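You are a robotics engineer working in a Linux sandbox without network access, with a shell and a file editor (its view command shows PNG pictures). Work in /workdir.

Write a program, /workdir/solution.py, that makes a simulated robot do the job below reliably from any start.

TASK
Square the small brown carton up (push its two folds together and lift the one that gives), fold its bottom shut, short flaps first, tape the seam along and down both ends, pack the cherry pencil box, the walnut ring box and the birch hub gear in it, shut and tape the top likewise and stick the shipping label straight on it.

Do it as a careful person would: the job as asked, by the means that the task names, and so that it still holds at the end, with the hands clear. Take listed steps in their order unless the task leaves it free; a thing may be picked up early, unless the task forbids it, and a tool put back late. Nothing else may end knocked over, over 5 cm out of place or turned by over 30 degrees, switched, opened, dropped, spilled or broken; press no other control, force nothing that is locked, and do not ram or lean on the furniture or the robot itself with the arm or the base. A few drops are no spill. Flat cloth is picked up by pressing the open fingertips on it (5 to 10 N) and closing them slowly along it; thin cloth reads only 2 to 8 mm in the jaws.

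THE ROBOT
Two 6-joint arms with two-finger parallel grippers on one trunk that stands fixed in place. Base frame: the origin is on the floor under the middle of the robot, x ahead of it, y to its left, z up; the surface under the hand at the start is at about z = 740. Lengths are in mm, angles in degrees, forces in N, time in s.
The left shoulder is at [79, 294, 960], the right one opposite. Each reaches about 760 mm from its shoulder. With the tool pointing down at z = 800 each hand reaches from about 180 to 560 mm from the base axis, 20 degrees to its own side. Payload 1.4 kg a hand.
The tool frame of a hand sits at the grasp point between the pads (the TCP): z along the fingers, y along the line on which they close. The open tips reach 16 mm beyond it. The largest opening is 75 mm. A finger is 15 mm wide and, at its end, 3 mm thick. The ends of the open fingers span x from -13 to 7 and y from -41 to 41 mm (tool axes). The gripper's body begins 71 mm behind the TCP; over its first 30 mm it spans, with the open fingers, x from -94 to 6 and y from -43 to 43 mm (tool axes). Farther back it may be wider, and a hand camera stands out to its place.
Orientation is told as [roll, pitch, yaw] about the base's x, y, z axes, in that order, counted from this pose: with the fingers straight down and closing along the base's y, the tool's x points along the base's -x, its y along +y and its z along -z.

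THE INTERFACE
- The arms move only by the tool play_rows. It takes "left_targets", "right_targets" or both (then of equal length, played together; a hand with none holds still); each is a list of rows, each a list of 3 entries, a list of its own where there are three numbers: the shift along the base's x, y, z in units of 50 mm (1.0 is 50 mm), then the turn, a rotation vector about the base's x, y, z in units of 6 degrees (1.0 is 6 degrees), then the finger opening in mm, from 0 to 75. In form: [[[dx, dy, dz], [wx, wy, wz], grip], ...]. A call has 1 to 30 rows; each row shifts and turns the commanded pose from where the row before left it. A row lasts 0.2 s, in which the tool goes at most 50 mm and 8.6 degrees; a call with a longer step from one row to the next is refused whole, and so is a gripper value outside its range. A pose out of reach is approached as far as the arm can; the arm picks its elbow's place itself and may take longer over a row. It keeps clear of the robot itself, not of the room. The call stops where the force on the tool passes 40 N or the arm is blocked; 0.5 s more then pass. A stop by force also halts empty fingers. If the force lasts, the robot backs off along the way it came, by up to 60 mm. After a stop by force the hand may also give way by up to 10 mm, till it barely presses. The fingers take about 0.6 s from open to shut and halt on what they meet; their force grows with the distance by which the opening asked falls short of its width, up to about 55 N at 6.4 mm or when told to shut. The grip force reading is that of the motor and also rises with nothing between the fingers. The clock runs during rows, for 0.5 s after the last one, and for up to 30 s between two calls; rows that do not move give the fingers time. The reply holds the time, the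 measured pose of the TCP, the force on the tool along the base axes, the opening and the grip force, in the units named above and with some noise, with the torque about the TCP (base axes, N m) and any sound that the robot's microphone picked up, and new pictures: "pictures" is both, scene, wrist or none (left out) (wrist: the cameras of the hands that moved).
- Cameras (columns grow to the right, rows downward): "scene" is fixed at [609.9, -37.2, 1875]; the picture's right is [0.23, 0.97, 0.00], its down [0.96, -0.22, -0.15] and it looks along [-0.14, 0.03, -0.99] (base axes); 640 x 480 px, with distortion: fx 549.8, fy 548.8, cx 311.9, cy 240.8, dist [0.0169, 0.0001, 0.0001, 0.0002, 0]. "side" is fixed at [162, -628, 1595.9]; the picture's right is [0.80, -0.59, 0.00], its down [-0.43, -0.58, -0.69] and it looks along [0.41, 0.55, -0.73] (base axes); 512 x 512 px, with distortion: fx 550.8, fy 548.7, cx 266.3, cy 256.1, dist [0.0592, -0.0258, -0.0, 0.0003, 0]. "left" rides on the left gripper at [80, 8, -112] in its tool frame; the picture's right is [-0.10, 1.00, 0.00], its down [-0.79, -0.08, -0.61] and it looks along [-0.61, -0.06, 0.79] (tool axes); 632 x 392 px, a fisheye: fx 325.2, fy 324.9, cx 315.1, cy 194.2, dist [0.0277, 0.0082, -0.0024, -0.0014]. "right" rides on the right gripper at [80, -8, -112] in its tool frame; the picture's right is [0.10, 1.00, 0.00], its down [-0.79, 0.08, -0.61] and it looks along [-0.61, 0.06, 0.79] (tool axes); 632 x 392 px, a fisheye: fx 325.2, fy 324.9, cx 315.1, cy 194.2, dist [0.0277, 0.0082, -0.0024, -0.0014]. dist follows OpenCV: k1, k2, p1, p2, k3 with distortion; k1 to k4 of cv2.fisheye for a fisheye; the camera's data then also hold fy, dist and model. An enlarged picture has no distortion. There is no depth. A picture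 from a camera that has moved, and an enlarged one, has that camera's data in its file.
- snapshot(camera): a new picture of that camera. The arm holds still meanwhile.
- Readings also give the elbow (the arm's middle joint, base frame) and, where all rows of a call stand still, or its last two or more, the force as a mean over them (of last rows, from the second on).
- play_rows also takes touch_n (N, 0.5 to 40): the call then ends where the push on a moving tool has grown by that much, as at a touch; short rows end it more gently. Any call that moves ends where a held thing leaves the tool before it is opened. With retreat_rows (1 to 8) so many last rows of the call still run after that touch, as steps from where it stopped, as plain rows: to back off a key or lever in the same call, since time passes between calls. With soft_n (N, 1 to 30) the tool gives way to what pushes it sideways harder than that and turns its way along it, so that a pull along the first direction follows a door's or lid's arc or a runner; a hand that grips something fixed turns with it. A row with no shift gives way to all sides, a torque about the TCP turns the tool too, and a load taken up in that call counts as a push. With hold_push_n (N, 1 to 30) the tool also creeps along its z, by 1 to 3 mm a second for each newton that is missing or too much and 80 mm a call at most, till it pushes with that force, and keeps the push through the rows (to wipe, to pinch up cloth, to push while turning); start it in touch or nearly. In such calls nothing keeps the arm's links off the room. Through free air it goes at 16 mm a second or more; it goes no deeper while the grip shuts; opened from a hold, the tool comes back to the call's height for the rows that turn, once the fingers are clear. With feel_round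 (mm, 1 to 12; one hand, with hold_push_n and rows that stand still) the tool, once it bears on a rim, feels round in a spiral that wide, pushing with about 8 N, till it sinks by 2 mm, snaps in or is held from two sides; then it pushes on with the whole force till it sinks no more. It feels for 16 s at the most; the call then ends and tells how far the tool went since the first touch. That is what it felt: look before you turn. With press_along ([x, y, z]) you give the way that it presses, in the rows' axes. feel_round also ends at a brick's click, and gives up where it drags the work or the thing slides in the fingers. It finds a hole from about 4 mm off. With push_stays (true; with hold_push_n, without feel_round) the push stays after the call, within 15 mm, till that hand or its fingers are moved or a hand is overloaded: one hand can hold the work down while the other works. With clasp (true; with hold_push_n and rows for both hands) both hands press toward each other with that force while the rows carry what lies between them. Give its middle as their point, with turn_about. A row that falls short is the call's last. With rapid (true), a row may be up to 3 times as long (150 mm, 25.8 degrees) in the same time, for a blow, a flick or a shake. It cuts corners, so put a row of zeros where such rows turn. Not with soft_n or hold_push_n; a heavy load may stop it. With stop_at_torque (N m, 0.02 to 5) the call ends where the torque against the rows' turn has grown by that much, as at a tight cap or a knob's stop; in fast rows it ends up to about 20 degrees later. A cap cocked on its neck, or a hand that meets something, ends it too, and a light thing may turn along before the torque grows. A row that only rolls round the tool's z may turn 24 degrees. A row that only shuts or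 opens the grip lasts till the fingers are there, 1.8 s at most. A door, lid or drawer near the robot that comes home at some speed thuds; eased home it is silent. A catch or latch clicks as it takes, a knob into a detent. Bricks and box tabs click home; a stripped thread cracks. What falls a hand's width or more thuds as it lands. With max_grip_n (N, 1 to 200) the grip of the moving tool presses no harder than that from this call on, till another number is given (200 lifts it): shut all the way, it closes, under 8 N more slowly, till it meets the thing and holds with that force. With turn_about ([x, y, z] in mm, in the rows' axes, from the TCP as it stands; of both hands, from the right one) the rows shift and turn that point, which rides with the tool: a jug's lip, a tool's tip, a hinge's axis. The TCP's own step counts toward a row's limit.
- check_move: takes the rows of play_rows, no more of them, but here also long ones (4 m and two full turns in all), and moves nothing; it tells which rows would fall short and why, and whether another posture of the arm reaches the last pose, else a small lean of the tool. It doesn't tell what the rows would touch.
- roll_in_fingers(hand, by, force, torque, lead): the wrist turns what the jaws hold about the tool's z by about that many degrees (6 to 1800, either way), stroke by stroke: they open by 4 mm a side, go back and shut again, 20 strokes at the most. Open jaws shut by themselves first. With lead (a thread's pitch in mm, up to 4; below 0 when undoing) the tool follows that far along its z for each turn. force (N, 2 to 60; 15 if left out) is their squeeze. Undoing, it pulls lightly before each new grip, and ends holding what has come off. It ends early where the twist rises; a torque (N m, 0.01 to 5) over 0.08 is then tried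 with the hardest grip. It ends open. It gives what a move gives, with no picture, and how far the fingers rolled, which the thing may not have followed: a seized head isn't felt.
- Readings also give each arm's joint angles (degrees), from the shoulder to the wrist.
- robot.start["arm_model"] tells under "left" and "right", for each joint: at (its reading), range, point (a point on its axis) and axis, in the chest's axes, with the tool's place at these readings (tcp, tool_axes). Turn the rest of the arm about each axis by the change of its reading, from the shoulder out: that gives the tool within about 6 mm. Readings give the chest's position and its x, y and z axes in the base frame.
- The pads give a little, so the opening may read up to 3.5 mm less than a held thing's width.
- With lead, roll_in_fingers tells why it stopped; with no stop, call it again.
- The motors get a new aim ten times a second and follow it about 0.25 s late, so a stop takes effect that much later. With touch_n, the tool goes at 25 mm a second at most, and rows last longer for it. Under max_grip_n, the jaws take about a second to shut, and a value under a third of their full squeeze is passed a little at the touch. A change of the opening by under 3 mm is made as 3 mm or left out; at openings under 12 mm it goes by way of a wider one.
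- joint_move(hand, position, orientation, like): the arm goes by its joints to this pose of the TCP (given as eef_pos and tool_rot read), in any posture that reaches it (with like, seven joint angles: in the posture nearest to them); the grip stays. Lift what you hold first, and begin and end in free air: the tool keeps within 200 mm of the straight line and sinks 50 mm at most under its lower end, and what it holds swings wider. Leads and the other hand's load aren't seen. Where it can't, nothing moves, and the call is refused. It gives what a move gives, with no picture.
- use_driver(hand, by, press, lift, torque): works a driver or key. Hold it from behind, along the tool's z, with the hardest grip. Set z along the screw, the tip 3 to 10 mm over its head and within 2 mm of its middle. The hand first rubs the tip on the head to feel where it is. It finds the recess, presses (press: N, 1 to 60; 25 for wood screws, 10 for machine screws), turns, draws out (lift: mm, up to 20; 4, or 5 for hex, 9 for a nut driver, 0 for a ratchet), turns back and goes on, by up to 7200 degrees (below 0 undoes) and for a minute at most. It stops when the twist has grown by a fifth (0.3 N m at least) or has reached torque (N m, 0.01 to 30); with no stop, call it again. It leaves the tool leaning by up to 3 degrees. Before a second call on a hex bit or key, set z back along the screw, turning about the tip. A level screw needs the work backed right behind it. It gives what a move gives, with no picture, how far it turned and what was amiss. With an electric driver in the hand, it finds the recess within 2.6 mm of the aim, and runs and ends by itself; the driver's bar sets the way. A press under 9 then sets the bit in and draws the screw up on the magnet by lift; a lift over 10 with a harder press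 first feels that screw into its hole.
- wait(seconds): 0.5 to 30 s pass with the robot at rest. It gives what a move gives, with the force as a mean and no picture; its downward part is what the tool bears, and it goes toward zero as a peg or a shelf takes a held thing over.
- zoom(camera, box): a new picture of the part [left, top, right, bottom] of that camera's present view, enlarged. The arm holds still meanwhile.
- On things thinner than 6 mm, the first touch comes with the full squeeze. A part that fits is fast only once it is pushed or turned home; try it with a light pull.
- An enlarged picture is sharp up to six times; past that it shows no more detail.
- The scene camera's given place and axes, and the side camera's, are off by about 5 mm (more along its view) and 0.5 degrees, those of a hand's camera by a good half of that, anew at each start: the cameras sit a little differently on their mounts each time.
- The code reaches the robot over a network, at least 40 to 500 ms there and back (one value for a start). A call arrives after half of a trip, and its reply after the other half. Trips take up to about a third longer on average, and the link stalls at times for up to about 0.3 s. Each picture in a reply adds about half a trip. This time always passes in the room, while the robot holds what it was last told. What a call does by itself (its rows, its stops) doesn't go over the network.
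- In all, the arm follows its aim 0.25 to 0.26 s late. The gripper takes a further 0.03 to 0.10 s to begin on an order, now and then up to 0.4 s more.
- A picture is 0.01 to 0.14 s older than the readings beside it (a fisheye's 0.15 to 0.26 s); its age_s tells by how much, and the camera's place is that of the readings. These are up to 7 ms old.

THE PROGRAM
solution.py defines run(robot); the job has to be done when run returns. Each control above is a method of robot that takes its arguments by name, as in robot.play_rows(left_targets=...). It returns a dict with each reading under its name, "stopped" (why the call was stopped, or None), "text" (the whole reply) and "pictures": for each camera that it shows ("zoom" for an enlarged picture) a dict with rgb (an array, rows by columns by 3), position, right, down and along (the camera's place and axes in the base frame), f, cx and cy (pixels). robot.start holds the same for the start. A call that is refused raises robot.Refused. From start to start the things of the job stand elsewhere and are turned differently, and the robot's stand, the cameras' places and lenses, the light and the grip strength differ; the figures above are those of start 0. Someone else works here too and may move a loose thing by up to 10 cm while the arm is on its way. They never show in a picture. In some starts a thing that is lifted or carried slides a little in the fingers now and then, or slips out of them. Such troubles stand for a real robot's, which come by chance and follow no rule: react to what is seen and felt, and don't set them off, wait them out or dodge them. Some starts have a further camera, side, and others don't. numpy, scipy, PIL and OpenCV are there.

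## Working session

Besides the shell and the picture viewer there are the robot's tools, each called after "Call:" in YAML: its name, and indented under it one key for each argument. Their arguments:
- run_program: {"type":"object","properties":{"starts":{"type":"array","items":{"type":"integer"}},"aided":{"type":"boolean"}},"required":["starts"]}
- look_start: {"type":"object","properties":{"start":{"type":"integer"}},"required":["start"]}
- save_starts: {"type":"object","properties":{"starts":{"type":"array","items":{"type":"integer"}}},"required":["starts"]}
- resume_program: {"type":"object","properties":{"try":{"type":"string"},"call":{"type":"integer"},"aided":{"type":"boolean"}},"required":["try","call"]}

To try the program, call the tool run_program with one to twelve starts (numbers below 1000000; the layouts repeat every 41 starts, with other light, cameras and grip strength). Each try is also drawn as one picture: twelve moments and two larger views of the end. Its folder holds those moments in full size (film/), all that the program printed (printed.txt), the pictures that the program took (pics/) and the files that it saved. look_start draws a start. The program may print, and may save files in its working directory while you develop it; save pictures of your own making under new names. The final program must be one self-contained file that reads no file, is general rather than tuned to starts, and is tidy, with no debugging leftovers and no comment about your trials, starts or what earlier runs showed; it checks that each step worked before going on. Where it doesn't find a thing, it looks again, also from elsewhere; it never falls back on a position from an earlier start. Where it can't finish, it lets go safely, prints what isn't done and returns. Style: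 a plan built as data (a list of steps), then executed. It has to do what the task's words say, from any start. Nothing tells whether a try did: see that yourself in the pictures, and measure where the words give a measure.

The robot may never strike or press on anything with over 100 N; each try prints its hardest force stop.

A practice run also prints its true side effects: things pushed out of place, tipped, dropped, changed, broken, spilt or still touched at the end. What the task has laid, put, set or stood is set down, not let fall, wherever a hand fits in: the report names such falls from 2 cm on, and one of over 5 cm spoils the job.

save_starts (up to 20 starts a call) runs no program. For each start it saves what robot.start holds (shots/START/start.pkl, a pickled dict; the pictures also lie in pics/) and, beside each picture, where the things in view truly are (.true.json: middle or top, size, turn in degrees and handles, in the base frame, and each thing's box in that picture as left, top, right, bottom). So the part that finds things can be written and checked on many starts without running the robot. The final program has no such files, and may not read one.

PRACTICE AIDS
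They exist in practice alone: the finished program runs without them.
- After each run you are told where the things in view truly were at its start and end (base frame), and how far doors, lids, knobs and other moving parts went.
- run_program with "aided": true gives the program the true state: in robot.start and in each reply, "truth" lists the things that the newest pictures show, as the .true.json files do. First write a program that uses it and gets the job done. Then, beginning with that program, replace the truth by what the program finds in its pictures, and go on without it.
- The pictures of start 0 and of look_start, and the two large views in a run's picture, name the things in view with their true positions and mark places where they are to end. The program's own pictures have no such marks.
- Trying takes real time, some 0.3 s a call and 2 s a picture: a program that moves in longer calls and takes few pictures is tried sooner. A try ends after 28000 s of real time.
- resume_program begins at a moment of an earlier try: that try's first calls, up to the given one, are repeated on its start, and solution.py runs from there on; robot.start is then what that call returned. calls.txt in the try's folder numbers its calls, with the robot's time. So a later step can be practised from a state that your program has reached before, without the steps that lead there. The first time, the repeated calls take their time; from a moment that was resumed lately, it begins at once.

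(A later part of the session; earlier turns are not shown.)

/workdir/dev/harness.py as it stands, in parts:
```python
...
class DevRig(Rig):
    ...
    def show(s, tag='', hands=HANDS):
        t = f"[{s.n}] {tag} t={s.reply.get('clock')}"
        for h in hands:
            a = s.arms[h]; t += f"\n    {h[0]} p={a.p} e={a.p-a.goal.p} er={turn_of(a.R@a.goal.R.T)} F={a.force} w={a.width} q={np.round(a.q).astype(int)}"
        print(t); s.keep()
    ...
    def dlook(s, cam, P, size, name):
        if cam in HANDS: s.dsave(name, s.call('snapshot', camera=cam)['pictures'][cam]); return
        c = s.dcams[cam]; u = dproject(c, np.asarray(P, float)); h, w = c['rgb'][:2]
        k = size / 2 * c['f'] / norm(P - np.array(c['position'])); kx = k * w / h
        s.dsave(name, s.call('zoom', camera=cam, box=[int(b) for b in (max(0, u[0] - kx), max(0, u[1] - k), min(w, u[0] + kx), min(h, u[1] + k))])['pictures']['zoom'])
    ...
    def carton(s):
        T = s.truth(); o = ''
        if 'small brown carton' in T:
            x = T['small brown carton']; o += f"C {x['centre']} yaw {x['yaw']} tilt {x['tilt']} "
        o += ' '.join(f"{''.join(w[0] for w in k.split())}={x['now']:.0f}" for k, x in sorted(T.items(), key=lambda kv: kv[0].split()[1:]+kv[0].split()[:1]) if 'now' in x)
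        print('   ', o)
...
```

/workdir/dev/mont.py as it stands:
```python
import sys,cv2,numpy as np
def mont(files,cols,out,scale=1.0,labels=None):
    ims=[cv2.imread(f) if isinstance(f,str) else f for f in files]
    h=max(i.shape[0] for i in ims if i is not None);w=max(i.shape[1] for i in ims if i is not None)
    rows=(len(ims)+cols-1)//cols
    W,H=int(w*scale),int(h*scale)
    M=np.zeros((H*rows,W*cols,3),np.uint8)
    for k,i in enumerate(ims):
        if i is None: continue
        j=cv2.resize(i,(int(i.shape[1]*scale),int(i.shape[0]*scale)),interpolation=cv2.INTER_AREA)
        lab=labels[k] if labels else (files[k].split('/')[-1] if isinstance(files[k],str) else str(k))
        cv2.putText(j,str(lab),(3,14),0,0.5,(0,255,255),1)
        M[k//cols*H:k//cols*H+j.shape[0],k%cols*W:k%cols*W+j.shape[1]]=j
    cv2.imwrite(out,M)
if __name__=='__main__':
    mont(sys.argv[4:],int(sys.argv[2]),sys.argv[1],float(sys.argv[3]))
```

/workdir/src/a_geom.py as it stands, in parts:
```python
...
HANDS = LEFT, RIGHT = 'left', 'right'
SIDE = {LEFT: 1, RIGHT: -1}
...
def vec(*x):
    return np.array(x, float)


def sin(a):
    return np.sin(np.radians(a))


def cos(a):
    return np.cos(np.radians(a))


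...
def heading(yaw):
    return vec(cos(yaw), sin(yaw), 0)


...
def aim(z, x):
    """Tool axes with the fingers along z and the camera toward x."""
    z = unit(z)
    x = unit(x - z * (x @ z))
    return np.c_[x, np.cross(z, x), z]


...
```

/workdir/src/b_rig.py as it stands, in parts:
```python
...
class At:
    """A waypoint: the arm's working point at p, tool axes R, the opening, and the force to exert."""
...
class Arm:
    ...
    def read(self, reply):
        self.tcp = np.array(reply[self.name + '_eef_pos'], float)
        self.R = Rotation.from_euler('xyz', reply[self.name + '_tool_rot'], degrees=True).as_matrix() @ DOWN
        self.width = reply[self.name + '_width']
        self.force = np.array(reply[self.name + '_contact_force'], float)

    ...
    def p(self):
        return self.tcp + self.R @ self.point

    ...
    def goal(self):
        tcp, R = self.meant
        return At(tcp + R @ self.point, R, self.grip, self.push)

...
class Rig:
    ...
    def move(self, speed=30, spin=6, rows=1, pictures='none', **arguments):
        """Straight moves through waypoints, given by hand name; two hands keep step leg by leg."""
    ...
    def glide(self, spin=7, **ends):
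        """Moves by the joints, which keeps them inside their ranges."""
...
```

```bash
cd /workdir; cat src/a_geom.py src/b_rig.py
```

```text
import time

import cv2
import numpy as np
from scipy import ndimage, optimize
from scipy.spatial.transform import Rotation

# ----------------------------------------------------------------------------- geometry

HANDS = LEFT, RIGHT = 'left', 'right'
SIDE = {LEFT: 1, RIGHT: -1}
X, Y, Z = np.eye(3)
DOWN = np.diag([-1.0, 1.0, -1.0])
TABLE = 740.0


def vec(*x):
    return np.array(x, float)


def sin(a):
    return np.sin(np.radians(a))


def cos(a):
    return np.cos(np.radians(a))


def atan2(y, x):
    return np.degrees(np.arctan2(y, x))


def wrap(a, period=360):
    return (a + period / 2) % period - period / 2


def norm(v):
    return np.linalg.norm(v, axis=-1)


def unit(v):
    return np.asarray(v, float) / norm(v)[..., None]


def turn(v):
    """Rotation matrix of a rotation vector in degrees."""
    return Rotation.from_rotvec(v, degrees=True).as_matrix()


def turn_of(R):
    return Rotation.from_matrix(R).as_rotvec(degrees=True)


def heading(yaw):
    return vec(cos(yaw), sin(yaw), 0)


def yaw_of(v):
    return atan2(v[1], v[0])


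def aim(z, x):
    """Tool axes with the fingers along z and the camera toward x."""
    z = unit(z)
    x = unit(x - z * (x @ z))
    return np.c_[x, np.cross(z, x), z]


def tool(yaw, lean=0, roll=0):
    """Fingers down, leant toward the heading yaw, then rolled about themselves."""
    return turn(yaw * Z) @ turn(-lean * Y) @ DOWN @ turn(roll * Z)


# ----------------------------------------------------------------------------- the arms

TIP = vec(-3, 0, 16)
UPPER, FORE, FORE_BEND, WRIST, HAND, OFFSET = 264.0, 252.24, 13.76, 74.0, 166.3, 44.0
LIMITS = np.array([[-148, 173], [-88, 118], [20, 175], [-88, 88], [2, 178], [-118, 118]])


def inverse(hand, p, R):
    """Joint angles for TCP poses (any leading shape); the elbow reads straight where out of reach."""
    s = SIDE[hand]
    x, z = R[..., 0], R[..., 2]
    w = p - HAND * z - OFFSET * x - vec(60, 300 * s, 960)
    az = atan2(w[..., 1], w[..., 0])
    pitch = atan2(-z[..., 2], z[..., 0] * cos(az) + z[..., 1] * sin(az))
    out = np.hypot(w[..., 0], w[..., 1]) - 20 - WRIST * cos(pitch)
    up = w[..., 2] + WRIST * sin(pitch)
    c = (out ** 2 + up ** 2 - UPPER ** 2 - FORE ** 2) / (2 * UPPER * FORE)
    bend = np.degrees(np.arccos(np.clip(c, -1, 1)))
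    q2 = atan2(out, up) - atan2(FORE * sin(bend), UPPER + FORE * cos(bend))
    q3 = bend + FORE_BEND - 50 * np.maximum(c - 1, 0)
    q5 = 90 + s * np.degrees(np.arcsin(np.clip(z[..., 1] * cos(az) - z[..., 0] * sin(az), -1, 1)))
    n = np.stack([sin(pitch) * cos(az), sin(pitch) * sin(az), cos(pitch)], -1)
    q6 = -s * atan2((x * np.cross(n, z)).sum(-1), -(x * n).sum(-1))
    return np.stack([-s * az, q2, q3, wrap(pitch - q2 - q3 + 90), q5, q6], -1)


def forward(hand, q):
    """TCP, tool axes, and a point on each joint's axis with that axis."""
    s = SIDE[hand]
    q = np.asarray(q, float)[..., None]
    q1, q2, q3, q4, q5, q6 = (q[..., k, :] for k in range(6))
    out = cos(q1) * X - s * sin(q1) * Y
    side = np.cross(Z, out)
    pitch = q2 + q3 + q4 - 90
    link, n = cos(pitch) * out - sin(pitch) * Z, sin(pitch) * out + cos(pitch) * Z
    base = vec(60, 300 * s, 960) + 0 * out
    shoulder = base + 20 * out
    elbow = shoulder + UPPER * (sin(q2) * out + cos(q2) * Z)
    wrist = elbow + FORE * (sin(q2 + q3 - FORE_BEND) * out + cos(q2 + q3 - FORE_BEND) * Z)
    centre = wrist + WRIST * link
    z = sin(q5) * link - s * cos(q5) * side
    x = -cos(q6) * n - s * sin(q6) * np.cross(n, z)
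    return (centre + HAND * z + OFFSET * x, np.stack([x, np.cross(z, x), z], -1),
            np.stack([base, shoulder, elbow, wrist, centre, centre], -2),
            np.stack([-s * Z + 0 * out, side, side, side, s * n, -s * z], -2))


def leeway(q):
    """Degrees left to the nearest joint limit."""
    return np.minimum(q - LIMITS[:, 0], LIMITS[:, 1] - q).min(-1)


def hand_balls(hand, opening):
    """Balls (x, y, z, radius) in tool axes that cover the gripper and its camera."""
    finger = [(-3, 2, 10, 6), (-8, 4, -8, 11), (-12, 7, -32, 17), (-38, 7, -45, 14),
              (-12, 9, -58, 18), (-44, 9, -60, 16), (-74, 9, -62, 13)]
    balls = [(x, s * (y + opening / 2), z, r) for x, y, z, r in finger for s in (-1, 1)]
    balls += [(x, y, -86, 17) for x in (-79, -44, -9) for y in (-28, 0, 28)]
    balls += [(-44, 0, -118, 31), (-44, 0, -145, 33), (-44, 0, -170, 42)]
    balls += [(x, 8 * SIDE[hand], -120, r) for x, r in ((10, 8), (35, 8), (58, 8), (86, 19))]
    return np.array(balls, float)


def placed(balls, p, R):
    centres = p[..., None, :] + balls[:, :3] @ np.swapaxes(R, -1, -2)
    return np.concatenate([centres, np.broadcast_to(balls[:, 3:], centres.shape[:-1] + (1,))], -1)


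def arm_balls(hand, q, opening=0):
    """Balls in the base frame that cover the hand, the wrist and the forearm."""
    p, R, P, _ = forward(hand, q)
    links = [(P[..., 3, :], 48), ((P[..., 3, :] + P[..., 4, :]) / 2, 48)]
    links += [(P[..., 2, :] * (1 - t) + P[..., 3, :] * t, 34) for t in (0, .25, .5, .75)]
    links = np.stack([np.concatenate([c, np.full(c.shape[:-1] + (1,), r)], -1) for c, r in links], -2)
    return np.concatenate([placed(hand_balls(hand, opening), p, R), links], -2)


def gap_to_box(balls, low, high, origin=np.zeros(3), axes=np.eye(3)):
    p = (balls[..., :3] - origin) @ axes
    d = np.maximum(np.asarray(low) - p, p - np.asarray(high))
    return (norm(np.maximum(d, 0)) + np.minimum(d.max(-1), 0) - balls[..., 3]).min(-1)


def gap_between(a, b):
    d = norm(a[..., :, None, :3] - b[..., None, :, :3]) - a[..., :, None, 3] - b[..., None, :, 3]
    return d.min((-1, -2))


def gap_to_trunk(balls):
    gap = gap_to_box(balls, (-80, -440, 790), (163, 440, 850))
    for x, y, r in ((-45, 0, 30), (60, 300, 60), (60, -300, 60)):
        top = np.inf if y == 0 else 1000
        d = np.hypot(np.hypot(balls[..., 0] - x, balls[..., 1] - y), np.maximum(balls[..., 2] - top, 0))
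        gap = np.minimum(gap, (d - r - balls[..., 3]).min(-1))
    return gap

# ----------------------------------------------------------------------------- motion

STICTION = vec(0.37, 1.5, 0.95, 1.1, 0.95, 0.7)     # degrees by which a joint trails its command
SAG = vec(0, 0, -0.4, 0, 0, 0)
STIFFNESS = vec(80, 80, 80, 10, 10, 10)             # N m per radian


class Fault(Exception):
    """A step did not work out."""


class At:
    """A waypoint: the arm's working point at p, tool axes R, the opening, and the force to exert."""

    def __init__(self, p=None, R=None, grip=None, push=None):
        self.p, self.R, self.grip, self.push = p, R, grip, push

    def after(self, last):
        return At(*(old if new is None else new for new, old in
                    zip((self.p, self.R, self.grip, self.push), (last.p, last.R, last.grip, last.push))))

    def toward(self, end, t):
        return At(self.p + t * (end.p - self.p), turn(t * turn_of(end.R @ self.R.T)) @ self.R,
                  end.grip, self.push + t * (end.push - self.push))


class Arm:
    """One arm: what it reads, where it is meant to be, and the command that gets its soft joints there."""

    def __init__(self, name, reply):
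        self.name, self.point, self.load = name, TIP, None
        self.read(reply)
        self.grip = min(75.0, self.width)
        self.resync()

    def read(self, reply):
        self.tcp = np.array(reply[self.name + '_eef_pos'], float)
        self.R = Rotation.from_euler('xyz', reply[self.name + '_tool_rot'], degrees=True).as_matrix() @ DOWN
        self.width = reply[self.name + '_width']
        self.force = np.array(reply[self.name + '_contact_force'], float)

    def resync(self):
        self.sent = self.meant = self.tcp, self.R
        self.q, self.lag, self.push = inverse(self.name, self.tcp, self.R), np.zeros(6), np.zeros(3)

    @property
    def p(self):
        return self.tcp + self.R @ self.point

    @property
    def goal(self):
        tcp, R = self.meant
        return At(tcp + R @ self.point, R, self.grip, self.push)

    def joints(self, at):
        return inverse(self.name, at.p - at.R @ self.point, at.R)

    def balls(self):
        return arm_balls(self.name, self.q, self.grip)

    def command(self, at):
        """The pose to command so that the arm arrives at this waypoint and exerts its push."""
        q = self.joints(at)
        self.lag = np.clip(self.lag + 8 * (q - self.q), -STICTION, STICTION)
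        tcp, _, origins, axes = forward(self.name, q)
        loads = [(at.push, at.p)] + ([(self.load[0] * Z, tcp + at.R @ self.load[1])] if self.load else [])
        torque = sum(np.cross(axes, p - origins) @ f for f, p in loads) / 1000
        self.q, self.meant, self.grip, self.push = q, (tcp, at.R), at.grip, at.push
        aim_q = q + self.lag + SAG + np.degrees(torque / STIFFNESS)
        return forward(self.name, np.clip(aim_q, LIMITS[:, 0], LIMITS[:, 1]))[:2]


class Rig:
    """Both arms and the cameras."""

    def __init__(self, robot):
        self.robot, self.reply = robot, robot.start
        self.arms = {hand: Arm(hand, robot.start) for hand in HANDS}
        self.left, self.right = self.arms[LEFT], self.arms[RIGHT]

    def call(self, control, **arguments):
        try:
            self.reply = getattr(self.robot, control)(**arguments)
        except self.robot.Refused as refusal:
            raise Fault(f'{control} was refused: {refusal}')
        for arm in self.arms.values():
            if arm.name + '_eef_pos' in self.reply:
                arm.read(self.reply)
        return self.reply

    def move(self, speed=30, spin=6, rows=1, pictures='none', **arguments):
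        """Straight moves through waypoints, given by hand name; two hands keep step leg by leg."""
        legs = {hand: arguments.pop(hand) for hand in HANDS if hand in arguments}
        legs = {hand: leg if isinstance(leg, list) else [leg] for hand, leg in legs.items()}
        last = {hand: self.arms[hand].goal for hand in legs}
        paths = {hand: [] for hand in legs}
        for k in range(max(map(len, legs.values()))):
            ends = {hand: (leg[k] if k < len(leg) else At()).after(last[hand]) for hand, leg in legs.items()}
            n = int(np.ceil(max(max(rows, norm(ends[hand].p - last[hand].p) / speed,
                                    norm(turn_of(ends[hand].R @ last[hand].R.T)) / spin) for hand in legs)))
            for hand in legs:
                paths[hand] += [last[hand].toward(ends[hand], (i + 1) / n) for i in range(n)]
            last = ends
        return self.play(paths, pictures, **arguments)

    def play(self, paths, pictures='none', **arguments):
        """Plays one waypoint a row. A stop by force is a fault unless a touch was asked for."""
        for hand, path in paths.items():
            if min(leeway(self.arms[hand].joints(at)) for at in path) < -3:
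                raise Fault(f'the {hand} arm cannot reach there')
        targets = {hand: [] for hand in paths}
        for hand in paths:
            self.arms[hand].q = inverse(hand, self.arms[hand].tcp, self.arms[hand].R)
        for points in zip(*paths.values()):
            steps = {}
            for hand, at in zip(paths, points):
                arm = self.arms[hand]
                (p0, R0), arm.sent = arm.sent, arm.command(at)
                steps[hand] = arm.sent[0] - p0, turn_of(arm.sent[1] @ R0.T)
            n = int(max(max(norm(shift) / 49, norm(w) / 8.5) for shift, w in steps.values())) + 1
            for hand, (shift, w) in steps.items():
                targets[hand] += [[(shift / 50 / n).tolist(), (w / 6 / n).tolist(), float(self.arms[hand].grip)]] * n
        count = len(next(iter(targets.values())))
        for k in range(0, count, 30):
            reply = self.call('play_rows', pictures=pictures if k + 30 >= count else 'none', **arguments,
                              **{hand + '_targets': rows[k:k + 30] for hand, rows in targets.items()})
            if reply['stopped'] or 'out of reach' in reply['text']:
                for hand in paths:
                    self.arms[hand].resync()
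                if 'touch_n' not in arguments:
                    raise Fault(f"the move was cut short: {reply['stopped'] or 'out of reach'}")
                break
        return reply

    def glide(self, spin=7, **ends):
        """Moves by the joints, which keeps them inside their ranges."""
        legs = {hand: [self.arms[hand].q] for hand in ends}
        for hand, points in ends.items():
            legs[hand] += [self.arms[hand].joints(at) for at in (points if isinstance(points, list) else [points])]
        paths = {}
        for hand, qs in legs.items():
            arm, last = self.arms[hand], ends[hand][-1] if isinstance(ends[hand], list) else ends[hand]
            grip = arm.grip if last.grip is None else last.grip
            paths[hand] = [At(p + R @ arm.point, R, grip, np.zeros(3))
                           for p, R in zip(*forward(hand, joint_path(qs, spin))[:2])]
        n = max(map(len, paths.values()))
        return self.play({hand: path + path[-1:] * (n - len(path)) for hand, path in paths.items()})


def joint_path(corners, step):
    rates = vec(1.6, 1.3, 1.0, 0.9, 0.9, 0.6)
    return np.vstack([np.linspace(a, b, int(np.abs((b - a) * rates).max() / step) + 2)[1:]
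                      for a, b in zip(corners, corners[1:])])
```

```bash
cd /workdir; cat dev/harness.py dev/e.py dev/x.sh dev/last.sh dev/dry.py
```

```text
# ---- dev harness
import pickle, json, traceback, sys
np.set_printoptions(precision=1, suppress=True, linewidth=220)
_log = open('log.txt', 'a') if __name__ == '<run_path>' else None
_print = print
def print(*a): _print(*a, file=_log, flush=True)
def dproject(c, P):
    d = P - c['position']; return np.stack([c['cx'] + c['f'] * (d @ c['right']) / (d @ c['along']), c['cy'] + c['f'] * (d @ c['down']) / (d @ c['along'])], -1)
def _enc(o):
    if type(o).__module__ in ('<run_path>', '__main__', __name__) and hasattr(o, '__dict__') and not callable(o): return ('__obj__', type(o).__name__, _enc(o.__dict__))
    if isinstance(o, dict): return {k: _enc(v) for k, v in o.items()}
    if isinstance(o, list): return [_enc(v) for v in o]
    return o
def _dec(o):
    if isinstance(o, tuple) and len(o) == 3 and isinstance(o[0], str) and o[0] == '__obj__':
        x = object.__new__(globals()[o[1]]); x.__dict__.update(_dec(o[2])); return x
    if isinstance(o, dict): return {k: _dec(v) for k, v in o.items()}
    if isinstance(o, list): return [_dec(v) for v in o]
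    return o
class DevRig(Rig):
    def __init__(s, robot, resume=None):
        Rig.__init__(s, robot); s.n = 0; s.mem = {}; s.states = {}
        if resume:
            st = pickle.load(open(f'/workdir/runs/{resume[0]}/states.pkl', 'rb')); s.states = {k: v for k, v in st.items() if k <= resume[1]}
            d = _dec(pickle.loads(st[resume[1]])); s.arms, s.mem, s.n = d['arms'], d['mem'], resume[1]; s.left, s.right = s.arms[LEFT], s.arms[RIGHT]; s.dcams = st[-1]
        else: s.dcams = s.states[-1] = {k: {**robot.start['pictures'][k], 'rgb': robot.start['pictures'][k]['rgb'].shape} for k in ('scene', 'side') if k in robot.start['pictures']}
    def keep(s):
        s.states[s.n] = pickle.dumps(_enc(dict(arms=s.arms, mem=s.mem))); pickle.dump(s.states, open('states.pkl', 'wb'))
    def call(s, control, **a):
        r = Rig.call(s, control, **a); s.n += 1
        if control == 'play_rows':
            x = [l for l in r['text'].splitlines() if not l.startswith(('clock', 'left_', 'right_', 'chest')) and 'joints allow' not in l and 'picture' not in l]
            if x or r['stopped']: print(f'   [{s.n}] >>', x, r['stopped'])
        s.keep(); return r
    def show(s, tag='', hands=HANDS):
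        t = f"[{s.n}] {tag} t={s.reply.get('clock')}"
        for h in hands:
            a = s.arms[h]; t += f"\n    {h[0]} p={a.p} e={a.p-a.goal.p} er={turn_of(a.R@a.goal.R.T)} F={a.force} w={a.width} q={np.round(a.q).astype(int)}"
        print(t); s.keep()
    def dsave(s, name, p):
        cv2.imwrite(f'v{s.n:03d}_{name}.png', p['rgb'][:, :, ::-1])
        pickle.dump(dict(cam={k: v for k, v in p.items() if k != 'rgb'}, truth=s.reply.get('truth'), arms=_enc(s.arms)), open(f'v{s.n:03d}_{name}.pkl', 'wb'))
    def dlook(s, cam, P, size, name):
        if cam in HANDS: s.dsave(name, s.call('snapshot', camera=cam)['pictures'][cam]); return
        c = s.dcams[cam]; u = dproject(c, np.asarray(P, float)); h, w = c['rgb'][:2]
        k = size / 2 * c['f'] / norm(P - np.array(c['position'])); kx = k * w / h
        s.dsave(name, s.call('zoom', camera=cam, box=[int(b) for b in (max(0, u[0] - kx), max(0, u[1] - k), min(w, u[0] + kx), min(h, u[1] + k))])['pictures']['zoom'])
    def truth(s):
        t = s.reply.get('truth') or []
        if isinstance(t, dict): t = t['things']
        return {x['name'].replace('small brown carton ', ''): x for x in t}
    def carton(s):
        T = s.truth(); o = ''
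        if 'small brown carton' in T:
            x = T['small brown carton']; o += f"C {x['centre']} yaw {x['yaw']} tilt {x['tilt']} "
        o += ' '.join(f"{''.join(w[0] for w in k.split())}={x['now']:.0f}" for k, x in sorted(T.items(), key=lambda kv: kv[0].split()[1:]+kv[0].split()[:1]) if 'now' in x)
        print('   ', o)
def run(robot):
    try: exp(robot)
    except Exception: print(traceback.format_exc()[-700:])
def exp(robot):
    b = DevRig(robot,('026_start22',28)); L,R_=b.left,b.right; O=0*Z
    M0=vec(410,-1,866); M1=vec(410,0,866)
    def see(n,c=M1): b.dlook('scene',c,520,n); b.carton()
    def pose(th,extra=0,dz=0,t=1):
        D=heading(-63.7+t*(-70+63.7)); N=np.cross(Z,D); M=M0+t*(M1-M0); d=np.sqrt(220**2+150**2+66000*cos(th))/2+2+extra; o={}
        for h in HANDS:
            n=SIDE[h]*D; f=cos(52)*N-sin(52)*Z
            o[h]=At(M-n*(d+3)+30*f+dz*Z,aim(cos(17)*f+sin(17)*n,-sin(52)*N-cos(52)*Z),0)
        return o
    def seq(*ps): return {h:[p[h] for p in ps] for h in HANDS}
    b.glide(**pose(28,45,60,0))
    b.move(**pose(28,25,0,0)); b.move(10,**pose(28,5,0,0)); b.show('at'); see('at')
    b.move(8,**seq(pose(45,t=.2),pose(60,t=.4),pose(90))); b.show('90'); see('90')
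    b.move(8,**pose(130)); b.show('130'); see('130')
    b.move(10,**pose(55)); b.show('rel'); see('rel')
    b.move(10,**pose(148)); b.show('148'); see('148')
    b.move(10,**pose(65)); b.show('rel'); see('rel')
#!/bin/bash
cd /workdir; cat src/[a-z]_*.py dev/harness.py dev/e.py > solution.py; python3 -m py_compile solution.py
#!/bin/bash
# print the newest run's output and build a montage of its saved pictures
cd /workdir; rm -f dev/t.png; d=$(ls -d runs/* | sort | tail -1); echo $d; cut -c1-260 $d/log.txt | tail -${3:-80}
ls $d/v*.png >/dev/null 2>&1 && python3 dev/mont.py dev/t.png ${1:-3} ${2:-1.0} $d/v*.png
import sys,os,pickle,builtins
os.makedirs('/tmp/dry',exist_ok=True); os.chdir('/tmp/dry')
G={'__name__':'dry'}; exec(compile(open('/workdir/solution.py').read(),'solution.py','exec'),G); globals().update({k:v for k,v in G.items() if k not in('print','__name__')})
G['print']=lambda *a: None; G['DRY']=True
class Fake:
    start=pickle.load(open(f'/workdir/shots/{sys.argv[1] if len(sys.argv)>1 else 22}/start.pkl','rb')); Refused=RuntimeError
def play(s,paths,pictures='none',**kw):
    o=f"line {[f.lineno for f in traceback.extract_stack() if f.name=='exp'][-1]-L0}: "; B={}
    for h in HANDS:
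        a=s.arms[h]; path=paths.get(h,[a.goal]); q=np.array([a.joints(at) for at in path]); B[h]=arm_balls(h,q,path[-1].grip)
        if h in paths:
            m=np.minimum(q-LIMITS[:,0],LIMITS[:,1]-q).min(0); o+=f"{h[0]} n={len(q)} lee={m.min():.0f}(J{m.argmin()+1}) trunk={gap_to_trunk(B[h]).min():.0f} table={(B[h][...,2]-B[h][...,3]).min()-740:.0f} dq={np.abs(np.diff(np.vstack([a.q,q]),axis=0)).max():.0f} | "
            for at in path: a.sent=a.command(at)
            a.tcp,a.R=a.meant; a.width=a.grip
    print(o+f"arms={gap_between(B[LEFT],B[RIGHT]).min():.0f}"); return {'stopped':None,'text':''}
D=G['DevRig']; D.play=play; D.dlook=lambda *a:None; D.carton=lambda *a:None; D.keep=lambda s:None
L0=G['exp'].__code__.co_firstlineno-1
G['exp'](Fake())
```

View /workdir/dev/t.png

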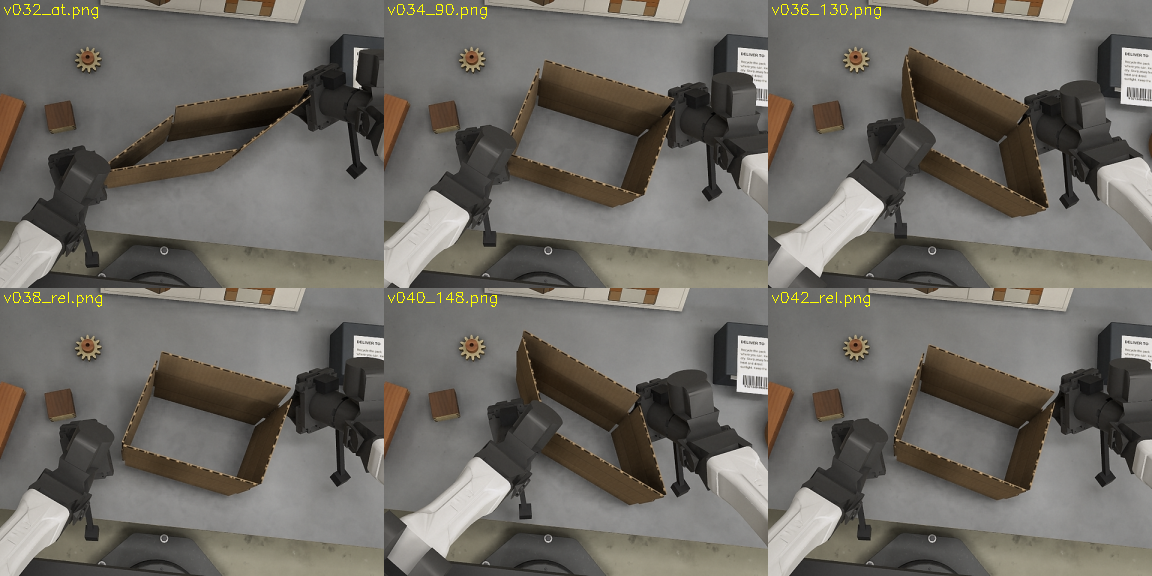

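```bash
cd /workdir; cat runs/029_start22/log.txt | cut -c1-220 | tail -30; ls runs/029_start22; ls shots/22 shots/22/pics; cat dev/s1.py | head -80
```

```text
[31] at t=53.2
    l p=[344.8 176.9 842.5] e=[ 2.3 -0.3  0.1] er=[-0.1 -0.   0. ] F=[-1.8  2.8  0.4] w=0.0 q=[ 29  -9 151   1 109  43]
    r p=[ 510.6 -164.5  838.9] e=[-0.  -1.6 -3.4] er=[-0.1  0.4  0.3] F=[ 5.7 -0.7 -0.3] w=0.0 q=[  8  30 103  16  62 -16]
    C [359.0, 54.0, 866.0] yaw -75.0 tilt 90 bbf=-8 lbf=0 rbf=0 btf=-1 ftf=1 ltf=-1 rtf=1 bw=152 lw=28 rw=28
[33] 90 t=55.9
    l p=[381.9 144.1 839.3] e=[ 1.8  8.  -3.1] er=[0.9 0.4 1.4] F=[-3.   5.   2.4] w=0.0 q=[ 31   2 141  -2 106  40]
    r p=[ 478.7 -131.1  840.5] e=[ 4.1 -7.7 -1.9] er=[-0.8 -0.2 -0.8] F=[ 5.8 -2.4 -0.7] w=0.0 q=[ 16  23 115   6  70  -4]
    C [341.0, 22.0, 867.0] yaw -102.0 tilt 90 bbf=-8 lbf=0 rbf=0 btf=0 ftf=-0 ltf=-1 rtf=1 bw=94 lw=86 rw=86
[35] 130 t=58.4
    l p=[399.1  98.  839.2] e=[ 2.3  7.7 -3.1] er=[0.7 0.2 1.6] F=[-2.2  6.3  0.9] w=0.0 q=[ 37  10 132   1 109  44]
    r p=[460.7 -85.6 839.3] e=[ 2.8 -7.9 -3.1] er=[-0.5  0.1 -0.9] F=[ 4.  -1.3  0.4] w=0.0 q=[ 23  22 116   3  75   2]
    C [342.0, -17.0, 866.0] yaw -112.0 tilt 90 bbf=-8 lbf=4 rbf=0 btf=0 ftf=-0 ltf=-1 rtf=1 bw=52 lw=128 rw=128
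[37] rel t=61.3
    l p=[370.7 164.4 842.1] e=[ 1.4 -1.6 -0.3] er=[0.1 0.  0.2] F=[ 2.6 -3.2 -1.3] w=0.0 q=[ 26  -3 147  -3 103  36]
    r p=[ 485.2 -152.8  841.4] e=[-0.3  0.6 -0.9] er=[ 0.2 -0.  -0.7] F=[-4.7  0.1  0.7] w=0.0 q=[ 11  23 113   8  67  -8]
    C [338.0, 21.0, 866.0] yaw -101.0 tilt 90 bbf=-8 lbf=2 rbf=0 btf=0 ftf=-0 ltf=-1 rtf=1 bw=96 lw=84 rw=84
[39] 148 t=64.6
    l p=[411.6  93.5 841.2] e=[ 6.9 25.1 -1.2] er=[2.5 0.  4.6] F=[-4.5 12.6  4.8] w=0.0 q=[ 39  14 127   3 111  46]
    r p=[461.6 -80.3 839.7] e=[ 11.7 -24.5  -2.7] er=[-2.5 -0.8 -2.2] F=[ -1.9 -10.2   3.1] w=0.0 q=[ 27  23 115   3  77   5]
    C [349.0, -22.0, 866.0] yaw -115.0 tilt 90 fbf=0 lbf=7 rbf=0 btf=2 ftf=-0 ltf=-1 rtf=1 bw=45 lw=135 rw=135
[41] rel t=67.7
    l p=[372.1 157.6 842.6] e=[ 0.2 -1.1  0.2] er=[-0.   0.1  0.4] F=[ 2.6 -2.4 -1.5] w=0.0 q=[ 28  -2 145  -3 104  37]
    r p=[ 484.  -147.3  842. ] e=[ 1.2 -1.3 -0.4] er=[ 0.1 -0.3 -0.4] F=[-4.  -0.2  0.4] w=0.0 q=[ 12  23 114   7  68  -7]
    C [338.0, 17.0, 866.0] yaw -106.0 tilt 90 bbf=-8 lbf=1 rbf=0 btf=1 ftf=0 ltf=-1 rtf=1 bw=87 lw=93 rw=93
calls.txt
film
film.png
log.txt
pics
printed.txt
solution.py
states.pkl
v032_at.pkl
v032_at.png
v034_90.pkl
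v034_90.png
v036_130.pkl
v036_130.png
v038_rel.pkl
v038_rel.png
v040_148.pkl
v040_148.png
v042_rel.pkl
v042_rel.png
shots/22:
pics
start.pkl

shots/22/pics:
000_left.json
000_left.png
000_left.true.json
000_right.json
000_right.png
000_right.true.json
000_scene.json
000_scene.png
000_scene.true.json
000_side.json
000_side.png
000_side.true.json
import sys; sys.path.insert(0,'/workdir/src')
from a_geom import *
np.set_printoptions(precision=0,suppress=True,linewidth=200)
GB=np.array([(x,-17.5,29,19) for x in (-137,-110,-80,-50)]+[(36+30*cos(a),8.5+30*sin(a),31,28) for a in range(0,360,60)]+[(141.5,-50.5,z,13) for z in (14,31,48)]+[(110,-25,10,22)])
ROL=vec(141.5,-50.5,31)
def gunR(T,al):
    x=-cos(al)*T+sin(al)*Z; z=np.cross(-T,Z); return np.c_[x,np.cross(z,x),z]
def path(C,az,top,tau,gx=-45,a1=-88,a2=-33):
    T=heading(az); Rg=aim(vec(sin(tau),0,-cos(tau)),X); tip=vec(gx,-17.5,9); P=[];RR=[];G=[]
    for s,z,al in ((-140,-55,a1),(-122,12,a1),(-60,12,a1),(30,12,a1+15),(122,12,a2),(122,-55,a2),(135,-60,a2-30)):
        Q=gunR(T,al); o=vec(*C,top+z)+s*T-Q@ROL; R=Q@Rg; P.append(o+Q@tip-R@TIP); RR.append(R); G.append(placed(GB,o,Q))
    return np.array(P),np.array(RR),np.array(G)
if __name__=='__main__':
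 for az in (105,120,135,150,165,180):
  res=[]
  for tau in (0,10,20,25):
   for cx in range(340,600,20):
    for cy in range(-250,200,25):
        r=[];M=[]
        for top in (917,841):
            P,R,G=path((cx,cy),az,top,tau); q=inverse(RIGHT,P,R); B=np.concatenate([arm_balls(RIGHT,q,22),G],1)
            r+=[leeway(q).min(),gap_to_trunk(B).min()/2]; M.append(np.minimum(q-LIMITS[:,0],LIMITS[:,1]-q).min(0))
        res.append((min(r),tau,cx,cy,np.min(M,0),np.array(r)))
  res.sort(key=lambda r:-r[0]); print(az,'n>8:',sum(r[0]>8 for r in res if r[1]==20))
  for r in res[:3]: print('   ',round(r[0]),*r[1:])
  for r in [r for r in res if r[3]>=-25][:2]: print('   y>=-25',round(r[0]),*r[1:])
```

```bash
cd /workdir; cat > dev/e.py <<'EOF'
def exp(robot):
    b = DevRig(robot,('029_start22',42)); L,R_=b.left,b.right
    c=vec(411,0,913); u=heading(-105); w=np.cross(Z,u)
    def see(n): b.dlook('scene',c,520,n); b.carton()
    def pose(phi,r=50,lam=20,mu=8,F=0,dz=0):
        o={}
        for h in HANDS:
            n=SIDE[h]*u; d=sin(phi)*n+cos(phi)*Z; m=-cos(phi)*n+sin(phi)*Z
            R=aim(np.tan(np.radians(lam))*n+np.tan(np.radians(mu))*w-Z,-n)
            o[h]=At(c-110*n+r*d+m*(2+7.5*abs(m@R[:,0]))+dz*Z,R,0,-F*m)
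        return o
    def seq(*ps): return {h:[p[h] for p in ps] for h in HANDS}
    b.move(**{h:At(b.arms[h].goal.p-SIDE[h]*35*heading(-70)+40*Z) for h in HANDS})
    b.glide(**pose(-50,80,25,25))
    b.move(10,**pose(-15,55,25,25)); b.show('at'); see('at')
    b.move(8,**seq(pose(0,55,25,22),pose(20,55,25,20,2),pose(45,52,22,15,3))); b.show('45'); see('45')
    b.move(8,**seq(pose(70,50,20,10,3),pose(90,48,18,8,3))); b.show('90'); see('90')
    b.move(8,**seq(pose(70,50,20,10,1),pose(45,52,22,15),pose(20,55,25,20))); see('rel')
    b.move(8,**seq(pose(45,52,22,15),pose(70,50,20,10,2),pose(90,48,18,8,3),pose(110,46,16,6,3),pose(130,45,15,5,3))); b.show('130'); see('130')
    b.move(8,**seq(pose(110,46,16,6,2),pose(90,48,18,8),pose(60,50,20,10))); see('rel')
EOF
dev/x.sh; python3 dev/dry.py
```

```text
line 13: l n=2 lee=29(J3) trunk=56 table=120 dq=6 | r n=2 lee=63(J5) trunk=142 table=120 dq=6 | arms=331
line 14: l n=11 lee=26(J6) trunk=79 table=145 dq=11 | r n=11 lee=51(J3) trunk=117 table=153 dq=6 | arms=239
line 15: l n=5 lee=28(J6) trunk=134 table=217 dq=1 | r n=5 lee=52(J4) trunk=119 table=217 dq=2 | arms=170
line 16: l n=9 lee=34(J4) trunk=135 table=212 dq=3 | r n=9 lee=42(J4) trunk=129 table=212 dq=3 | arms=52
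line 17: l n=6 lee=29(J4) trunk=141 table=177 dq=2 | r n=6 lee=39(J4) trunk=136 table=177 dq=2 | arms=8
line 18: l n=10 lee=30(J4) trunk=137 table=184 dq=2 | r n=10 lee=40(J4) trunk=132 table=184 dq=2 | arms=13
line 19: l n=14 lee=28(J4) trunk=138 table=150 dq=2 | r n=14 lee=38(J4) trunk=133 table=150 dq=2 | arms=5
line 20: l n=8 lee=28(J4) trunk=144 table=156 dq=1 | r n=8 lee=38(J4) trunk=139 table=156 dq=1 | arms=5
```

```bash
cd /workdir; python3 - <<'EOF'
s=open('dev/e.py').read()
s=s.replace("pose(45,52,22,15","pose(45,52,28,15").replace("pose(70,50,20,10","pose(70,50,28,10").replace("pose(90,48,18,8","pose(90,48,28,8").replace("pose(110,46,16,6","pose(110,46,27,6").replace("pose(130,45,15,5","pose(130,45,24,5").replace("pose(60,50,20,10","pose(60,50,28,10")
open('dev/e.py','w').write(s)
EOF
dev/x.sh; python3 dev/dry.py
```

```text
line 13: l n=2 lee=29(J3) trunk=56 table=120 dq=6 | r n=2 lee=63(J5) trunk=142 table=120 dq=6 | arms=331
line 14: l n=11 lee=26(J6) trunk=79 table=145 dq=11 | r n=11 lee=51(J3) trunk=117 table=153 dq=6 | arms=239
line 15: l n=5 lee=28(J6) trunk=134 table=217 dq=1 | r n=5 lee=52(J4) trunk=119 table=217 dq=2 | arms=170
line 16: l n=9 lee=34(J6) trunk=135 table=212 dq=3 | r n=9 lee=47(J4) trunk=129 table=212 dq=3 | arms=72
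line 17: l n=5 lee=33(J4) trunk=141 table=177 dq=2 | r n=5 lee=49(J4) trunk=134 table=177 dq=2 | arms=45
line 18: l n=9 lee=33(J4) trunk=137 table=185 dq=2 | r n=9 lee=47(J4) trunk=132 table=185 dq=2 | arms=47
line 19: l n=13 lee=32(J4) trunk=138 table=150 dq=2 | r n=13 lee=47(J4) trunk=132 table=150 dq=2 | arms=45
line 20: l n=7 lee=31(J4) trunk=143 table=157 dq=1 | r n=7 lee=47(J4) trunk=136 table=157 dq=1 | arms=45
```

Call:
resume_program:
  try: "029_start22"
  call: 42
  aided: true

```text
start 22: the program ran to its end; ended at 91 s after 14 calls; force stops 0; side effects: order carton right bottom is still touched; order carton left bottom is still touched; order carton front bottom is still touched; picture: runs/030_start22/film.png
truly, at the start (base frame, mm): small brown carton middle [445.0, 52.0, 742.0], turned -90.0 degrees; cherry pencil box middle [417.0, 385.0, 757.0], turned -13.0 degrees; small brown carton inside top [400.0, 52.0, 818.0], turned -90.0 degrees; walnut ring box middle [461.0, 268.0, 760.0], turned 17.0 degrees; birch hub gear middle [591.0, 228.0, 754.0], turned -50.0 degrees; shipping label middle [590.0, -333.0, 815.0], turned -90.0 degrees; small brown carton back bottom flap middle [356.0, -98.0, 751.0], turned to 0.0 degrees (shut 90.0, open 0.0); small brown carton right bottom flap middle [360.0, -133.0, 744.0], turned to -0.0 degrees (shut 90.0, open 0.0); small brown carton front bottom flap middle [356.0, 52.0, 742.0], turned to 0.0 degrees (shut 90.0, open 0.0); small brown carton back wall middle [445.0, -98.0, 751.0], turned to 178.0 degrees (shut 90.0, open 0.0); small brown carton left bottom flap middle [360.0, 87.0, 748.0], turned to 0.0 degrees (shut 90.0, open 0.0); small brown carton right wall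 middle [445.0, -133.0, 744.0], turned to 2.0 degrees (shut 90.0, open 0.0); small brown carton left wall middle [445.0, 87.0, 748.0], turned to 2.0 degrees (shut 90.0, open 0.0); small brown carton back top flap middle [534.0, -98.0, 751.0], turned to 0.0 degrees (shut 90.0, open 0.0); small brown carton right top flap middle [530.0, -133.0, 744.0], turned to -0.0 degrees (shut 90.0, open 0.0); small brown carton front top flap middle [534.0, 52.0, 742.0], turned to 0.0 degrees (shut 90.0, open 0.0)
truly, at the end (base frame, mm): small brown carton middle [351.0, 37.0, 866.0], turned -79.0 degrees; cherry pencil box middle [417.0, 385.0, 757.0], turned -13.0 degrees; walnut ring box middle [461.0, 268.0, 760.0], turned 17.0 degrees; birch hub gear middle [591.0, 228.0, 754.0], turned -50.0 degrees; shipping label middle [590.0, -333.0, 815.0], turned -90.0 degrees; small brown carton left bottom flap middle [390.0, 98.0, 951.0], turned to 10.8 degrees (shut 90.0, open 0.0); small brown carton right bottom flap middle [441.0, -106.0, 950.0], turned to 15.8 degrees (shut 90.0, open 0.0); small brown carton left wall middle [394.0, 104.0, 866.0], turned to 43.7 degrees (shut 90.0, open 0.0); small brown carton right wall middle [435.0, -115.0, 866.0], turned to 43.7 degrees (shut 90.0, open 0.0); small brown carton front bottom flap middle [347.0, 36.0, 955.0], turned to -6.3 degrees (shut 90.0, open 0.0); small brown carton back bottom flap middle [485.0, -46.0, 954.0], turned to -12.1 degrees (shut 90.0, open 0.0); small brown carton back wall middle [478.0, -48.0, 866.0], turned to 136.3 degrees (shut 90.0, open 0.0); small brown carton left top flap middle [394.0, 105.0, 782.0], turned to -1.3 degrees (shut 90.0, open 0.0); small brown carton right top flap middle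 [435.0, -115.0, 782.0], turned to 0.3 degrees (shut 90.0, open 0.0); small brown carton front top flap middle [351.0, 37.0, 778.0], turned to -0.3 degrees (shut 90.0, open 0.0); small brown carton back top flap middle [477.0, -48.0, 778.0], turned to 0.4 degrees (shut 90.0, open 0.0)
truly, parts that move: small brown carton back bottom flap turns from 90 (shut) to 0 (open) degrees: 0 at the start, -13.7 to 0 on the way, -12.1 at the end; small brown carton right bottom flap turns from 90 (shut) to 0 (open) degrees: -0 at the start, -0 to 26.4 on the way, 15.8 at the end; small brown carton front bottom flap turns from 90 (shut) to 0 (open) degrees: 0 at the start, -14.4 to 0.2 on the way, -6.3 at the end; small brown carton back wall turns from 90 (shut) to 0 (open) degrees: 178 at the start, 45 to 178 on the way, 136.3 at the end; small brown carton left bottom flap turns from 90 (shut) to 0 (open) degrees: 0 at the start, 0 to 23.1 on the way, 10.8 at the end; small brown carton right wall turns from 90 (shut) to 0 (open) degrees: 2 at the start, 2 to 135 on the way, 43.7 at the end; small brown carton left wall turns from 90 (shut) to 0 (open) degrees: 2 at the start, 2 to 135 on the way, 43.7 at the end; small brown carton back top flap turns from 90 (shut) to 0 (open) degrees: 0 at the start, -0.8 to 1.9 on the way, 0.4 at the end
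```

```bash
cd /workdir; dev/last.sh 3 0.75
```

```text
runs/030_start22
[45] at t=76.2
    l p=[446.3 127.5 963.1] e=[ 0.8 -1.2 -0.6] er=[ 0.  -0.1 -0.3] F=[ 1.5  0.3 -1.7] w=0.0 q=[ 20   8 102  44  69 -85]
    r p=[ 376.  -129.   961.5] e=[-0.5 -0.2 -2.3] er=[-0.1  0.2  0.4] F=[-2.4 -3.2 -1.5] w=0.0 q=[ 34  -6 117  36  92 -46]
    C [338.0, 17.0, 866.0] yaw -106.0 tilt 90 bbf=-8 fbf=0 lbf=1 rbf=0 ftf=0 ltf=-1 rtf=1 bw=87 lw=93 rw=93
[47] 45 t=79.1
    l p=[438.2  91.9 949.4] e=[ 7.5 18.1 -3.5] er=[ 3.3 -0.9  2.2] F=[-1.6  8.7  0.9] w=0.0 q=[ 27  18  89  53  66 -78]
    r p=[390.7 -95.5 943.8] e=[ -0.5 -21.8  -9.1] er=[-4.3  0.8 -2.1] F=[-5.2 -9.2  1.1] w=0.0 q=[ 35   6 105  39  83 -42]
    C [339.0, 22.0, 866.0] yaw -105.0 tilt 90 bbf=-8 fbf=0 lbf=18 rbf=21 ftf=0 ltf=-1 rtf=1 bw=90 lw=90 rw=90
[49] 90 t=81.2
    l p=[444.7  96.5 921.9] e=[17.7 36.7  3.4] er=[ 6.5 -3.1  3.8] F=[-1.5 12.1  5.8] w=0.0 q=[ 28  25  85  55  65 -76]
    r p=[ 385.4 -103.2  916.1] e=[ -9.5 -43.3  -2.4] er=[-8.2  1.8 -3.5] F=[-5.5 -9.6 12.1] w=0.0 q=[ 34  13 103  38  78 -40]
    C [339.0, 22.0, 866.0] yaw -105.0 tilt 90 bbf=-8 fbf=0 lbf=23 rbf=26 ftf=0 ltf=-1 rtf=1 bw=90 lw=90 rw=90
    C [333.0, 27.0, 866.0] yaw -103.0 tilt 90 bbf=-8 fbf=0 lbf=10 rbf=12 ftf=1 ltf=-1 rtf=1 bw=98 lw=82 rw=82
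[53] 130 t=87.9
    l p=[449.5  78.3 912.5] e=[20.4 10.7 21.7] er=[-0.4 -3.7  2.4] F=[-0.6  5.9  8.7] w=0.0 q=[ 28  29  84  56  68 -76]
    r p=[390.6 -80.9 914.2] e=[ -2.3 -13.4  23.4] er=[-0.6 -0.2 -1.1] F=[-7.7 -7.9 14.2] w=0.0 q=[ 33  17 102  39  78 -41]
    C [374.0, 34.0, 866.0] yaw -85.0 tilt 90 bbf=-14 fbf=-14 lbf=22 rbf=21 ftf=-6 ltf=-1 rtf=0 bw=134 lw=46 rw=46
    C [351.0, 37.0, 866.0] yaw -79.0 tilt 90 bbf=-12 fbf=-6 lbf=11 rbf=16 ftf=-0 ltf=-1 rtf=0 bw=136 lw=44 rw=44
```

View /workdir/dev/t.png

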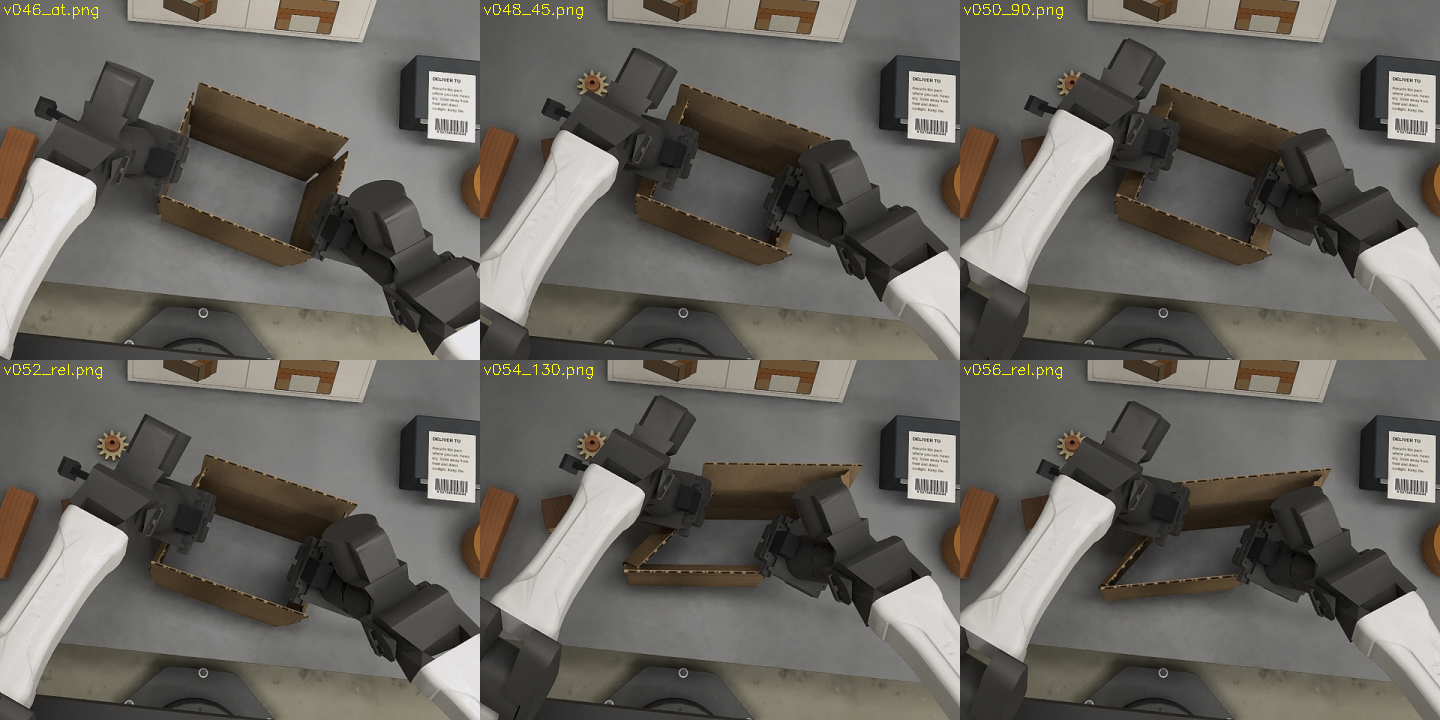

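```bash
cd /workdir; cat > dev/e.py <<'EOF'
def exp(robot):
    b = DevRig(robot,('030_start22',45)); L,R_=b.left,b.right
    c=vec(411,0,913); u=heading(-105); w=np.cross(Z,u)
    def see(n): b.dlook('scene',c,520,n); b.carton()
    def pose(phi,r=66,lam=20,mu=8,F=0,dz=0):
        o={}
        for h in HANDS:
            n=SIDE[h]*u; d=sin(phi)*n+cos(phi)*Z; m=-cos(phi)*n+sin(phi)*Z
            R=aim(np.tan(np.radians(lam))*n+np.tan(np.radians(mu))*w-Z,-n)
            o[h]=At(c-110*n+r*d+m*(2+7.5*abs(m@R[:,0]))+dz*Z,R,0,-F*m)
        return o
    def seq(*ps): return {h:[p[h] for p in ps] for h in HANDS}
    b.move(10,**pose(-10,68,25,25))
    b.move(8,**seq(pose(0,68,25,22,1),pose(15,68,28,20,4))); b.show('15'); see('15')
    b.move(8,**seq(pose(30,68,32,18,4.5),pose(45,66,36,15,4.5))); b.show('45'); see('45')
    b.move(8,**seq(pose(60,65,40,12,4.5),pose(75,64,40,10,4.5),pose(90,64,40,8,4.5))); b.show('90'); see('90')
    b.move(8,**seq(pose(70,64,40,10,1),pose(45,66,36,15),pose(20,66,30,20))); see('rel')
EOF
dev/x.sh; python3 dev/dry.py
```

```text
line 13: l n=2 lee=33(J6) trunk=134 table=229 dq=2 | r n=2 lee=49(J4) trunk=129 table=229 dq=2 | arms=166
line 14: l n=5 lee=35(J6) trunk=135 table=238 dq=2 | r n=5 lee=46(J4) trunk=129 table=238 dq=2 | arms=116
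line 15: l n=6 lee=35(J4) trunk=137 table=220 dq=2 | r n=6 lee=48(J4) trunk=131 table=220 dq=2 | arms=79
line 16: l n=7 lee=36(J4) trunk=140 table=178 dq=2 | r n=7 lee=57(J4) trunk=132 table=178 dq=2 | arms=56
line 17: l n=12 lee=36(J4) trunk=137 table=184 dq=1 | r n=12 lee=50(J4) trunk=131 table=184 dq=2 | arms=60
```

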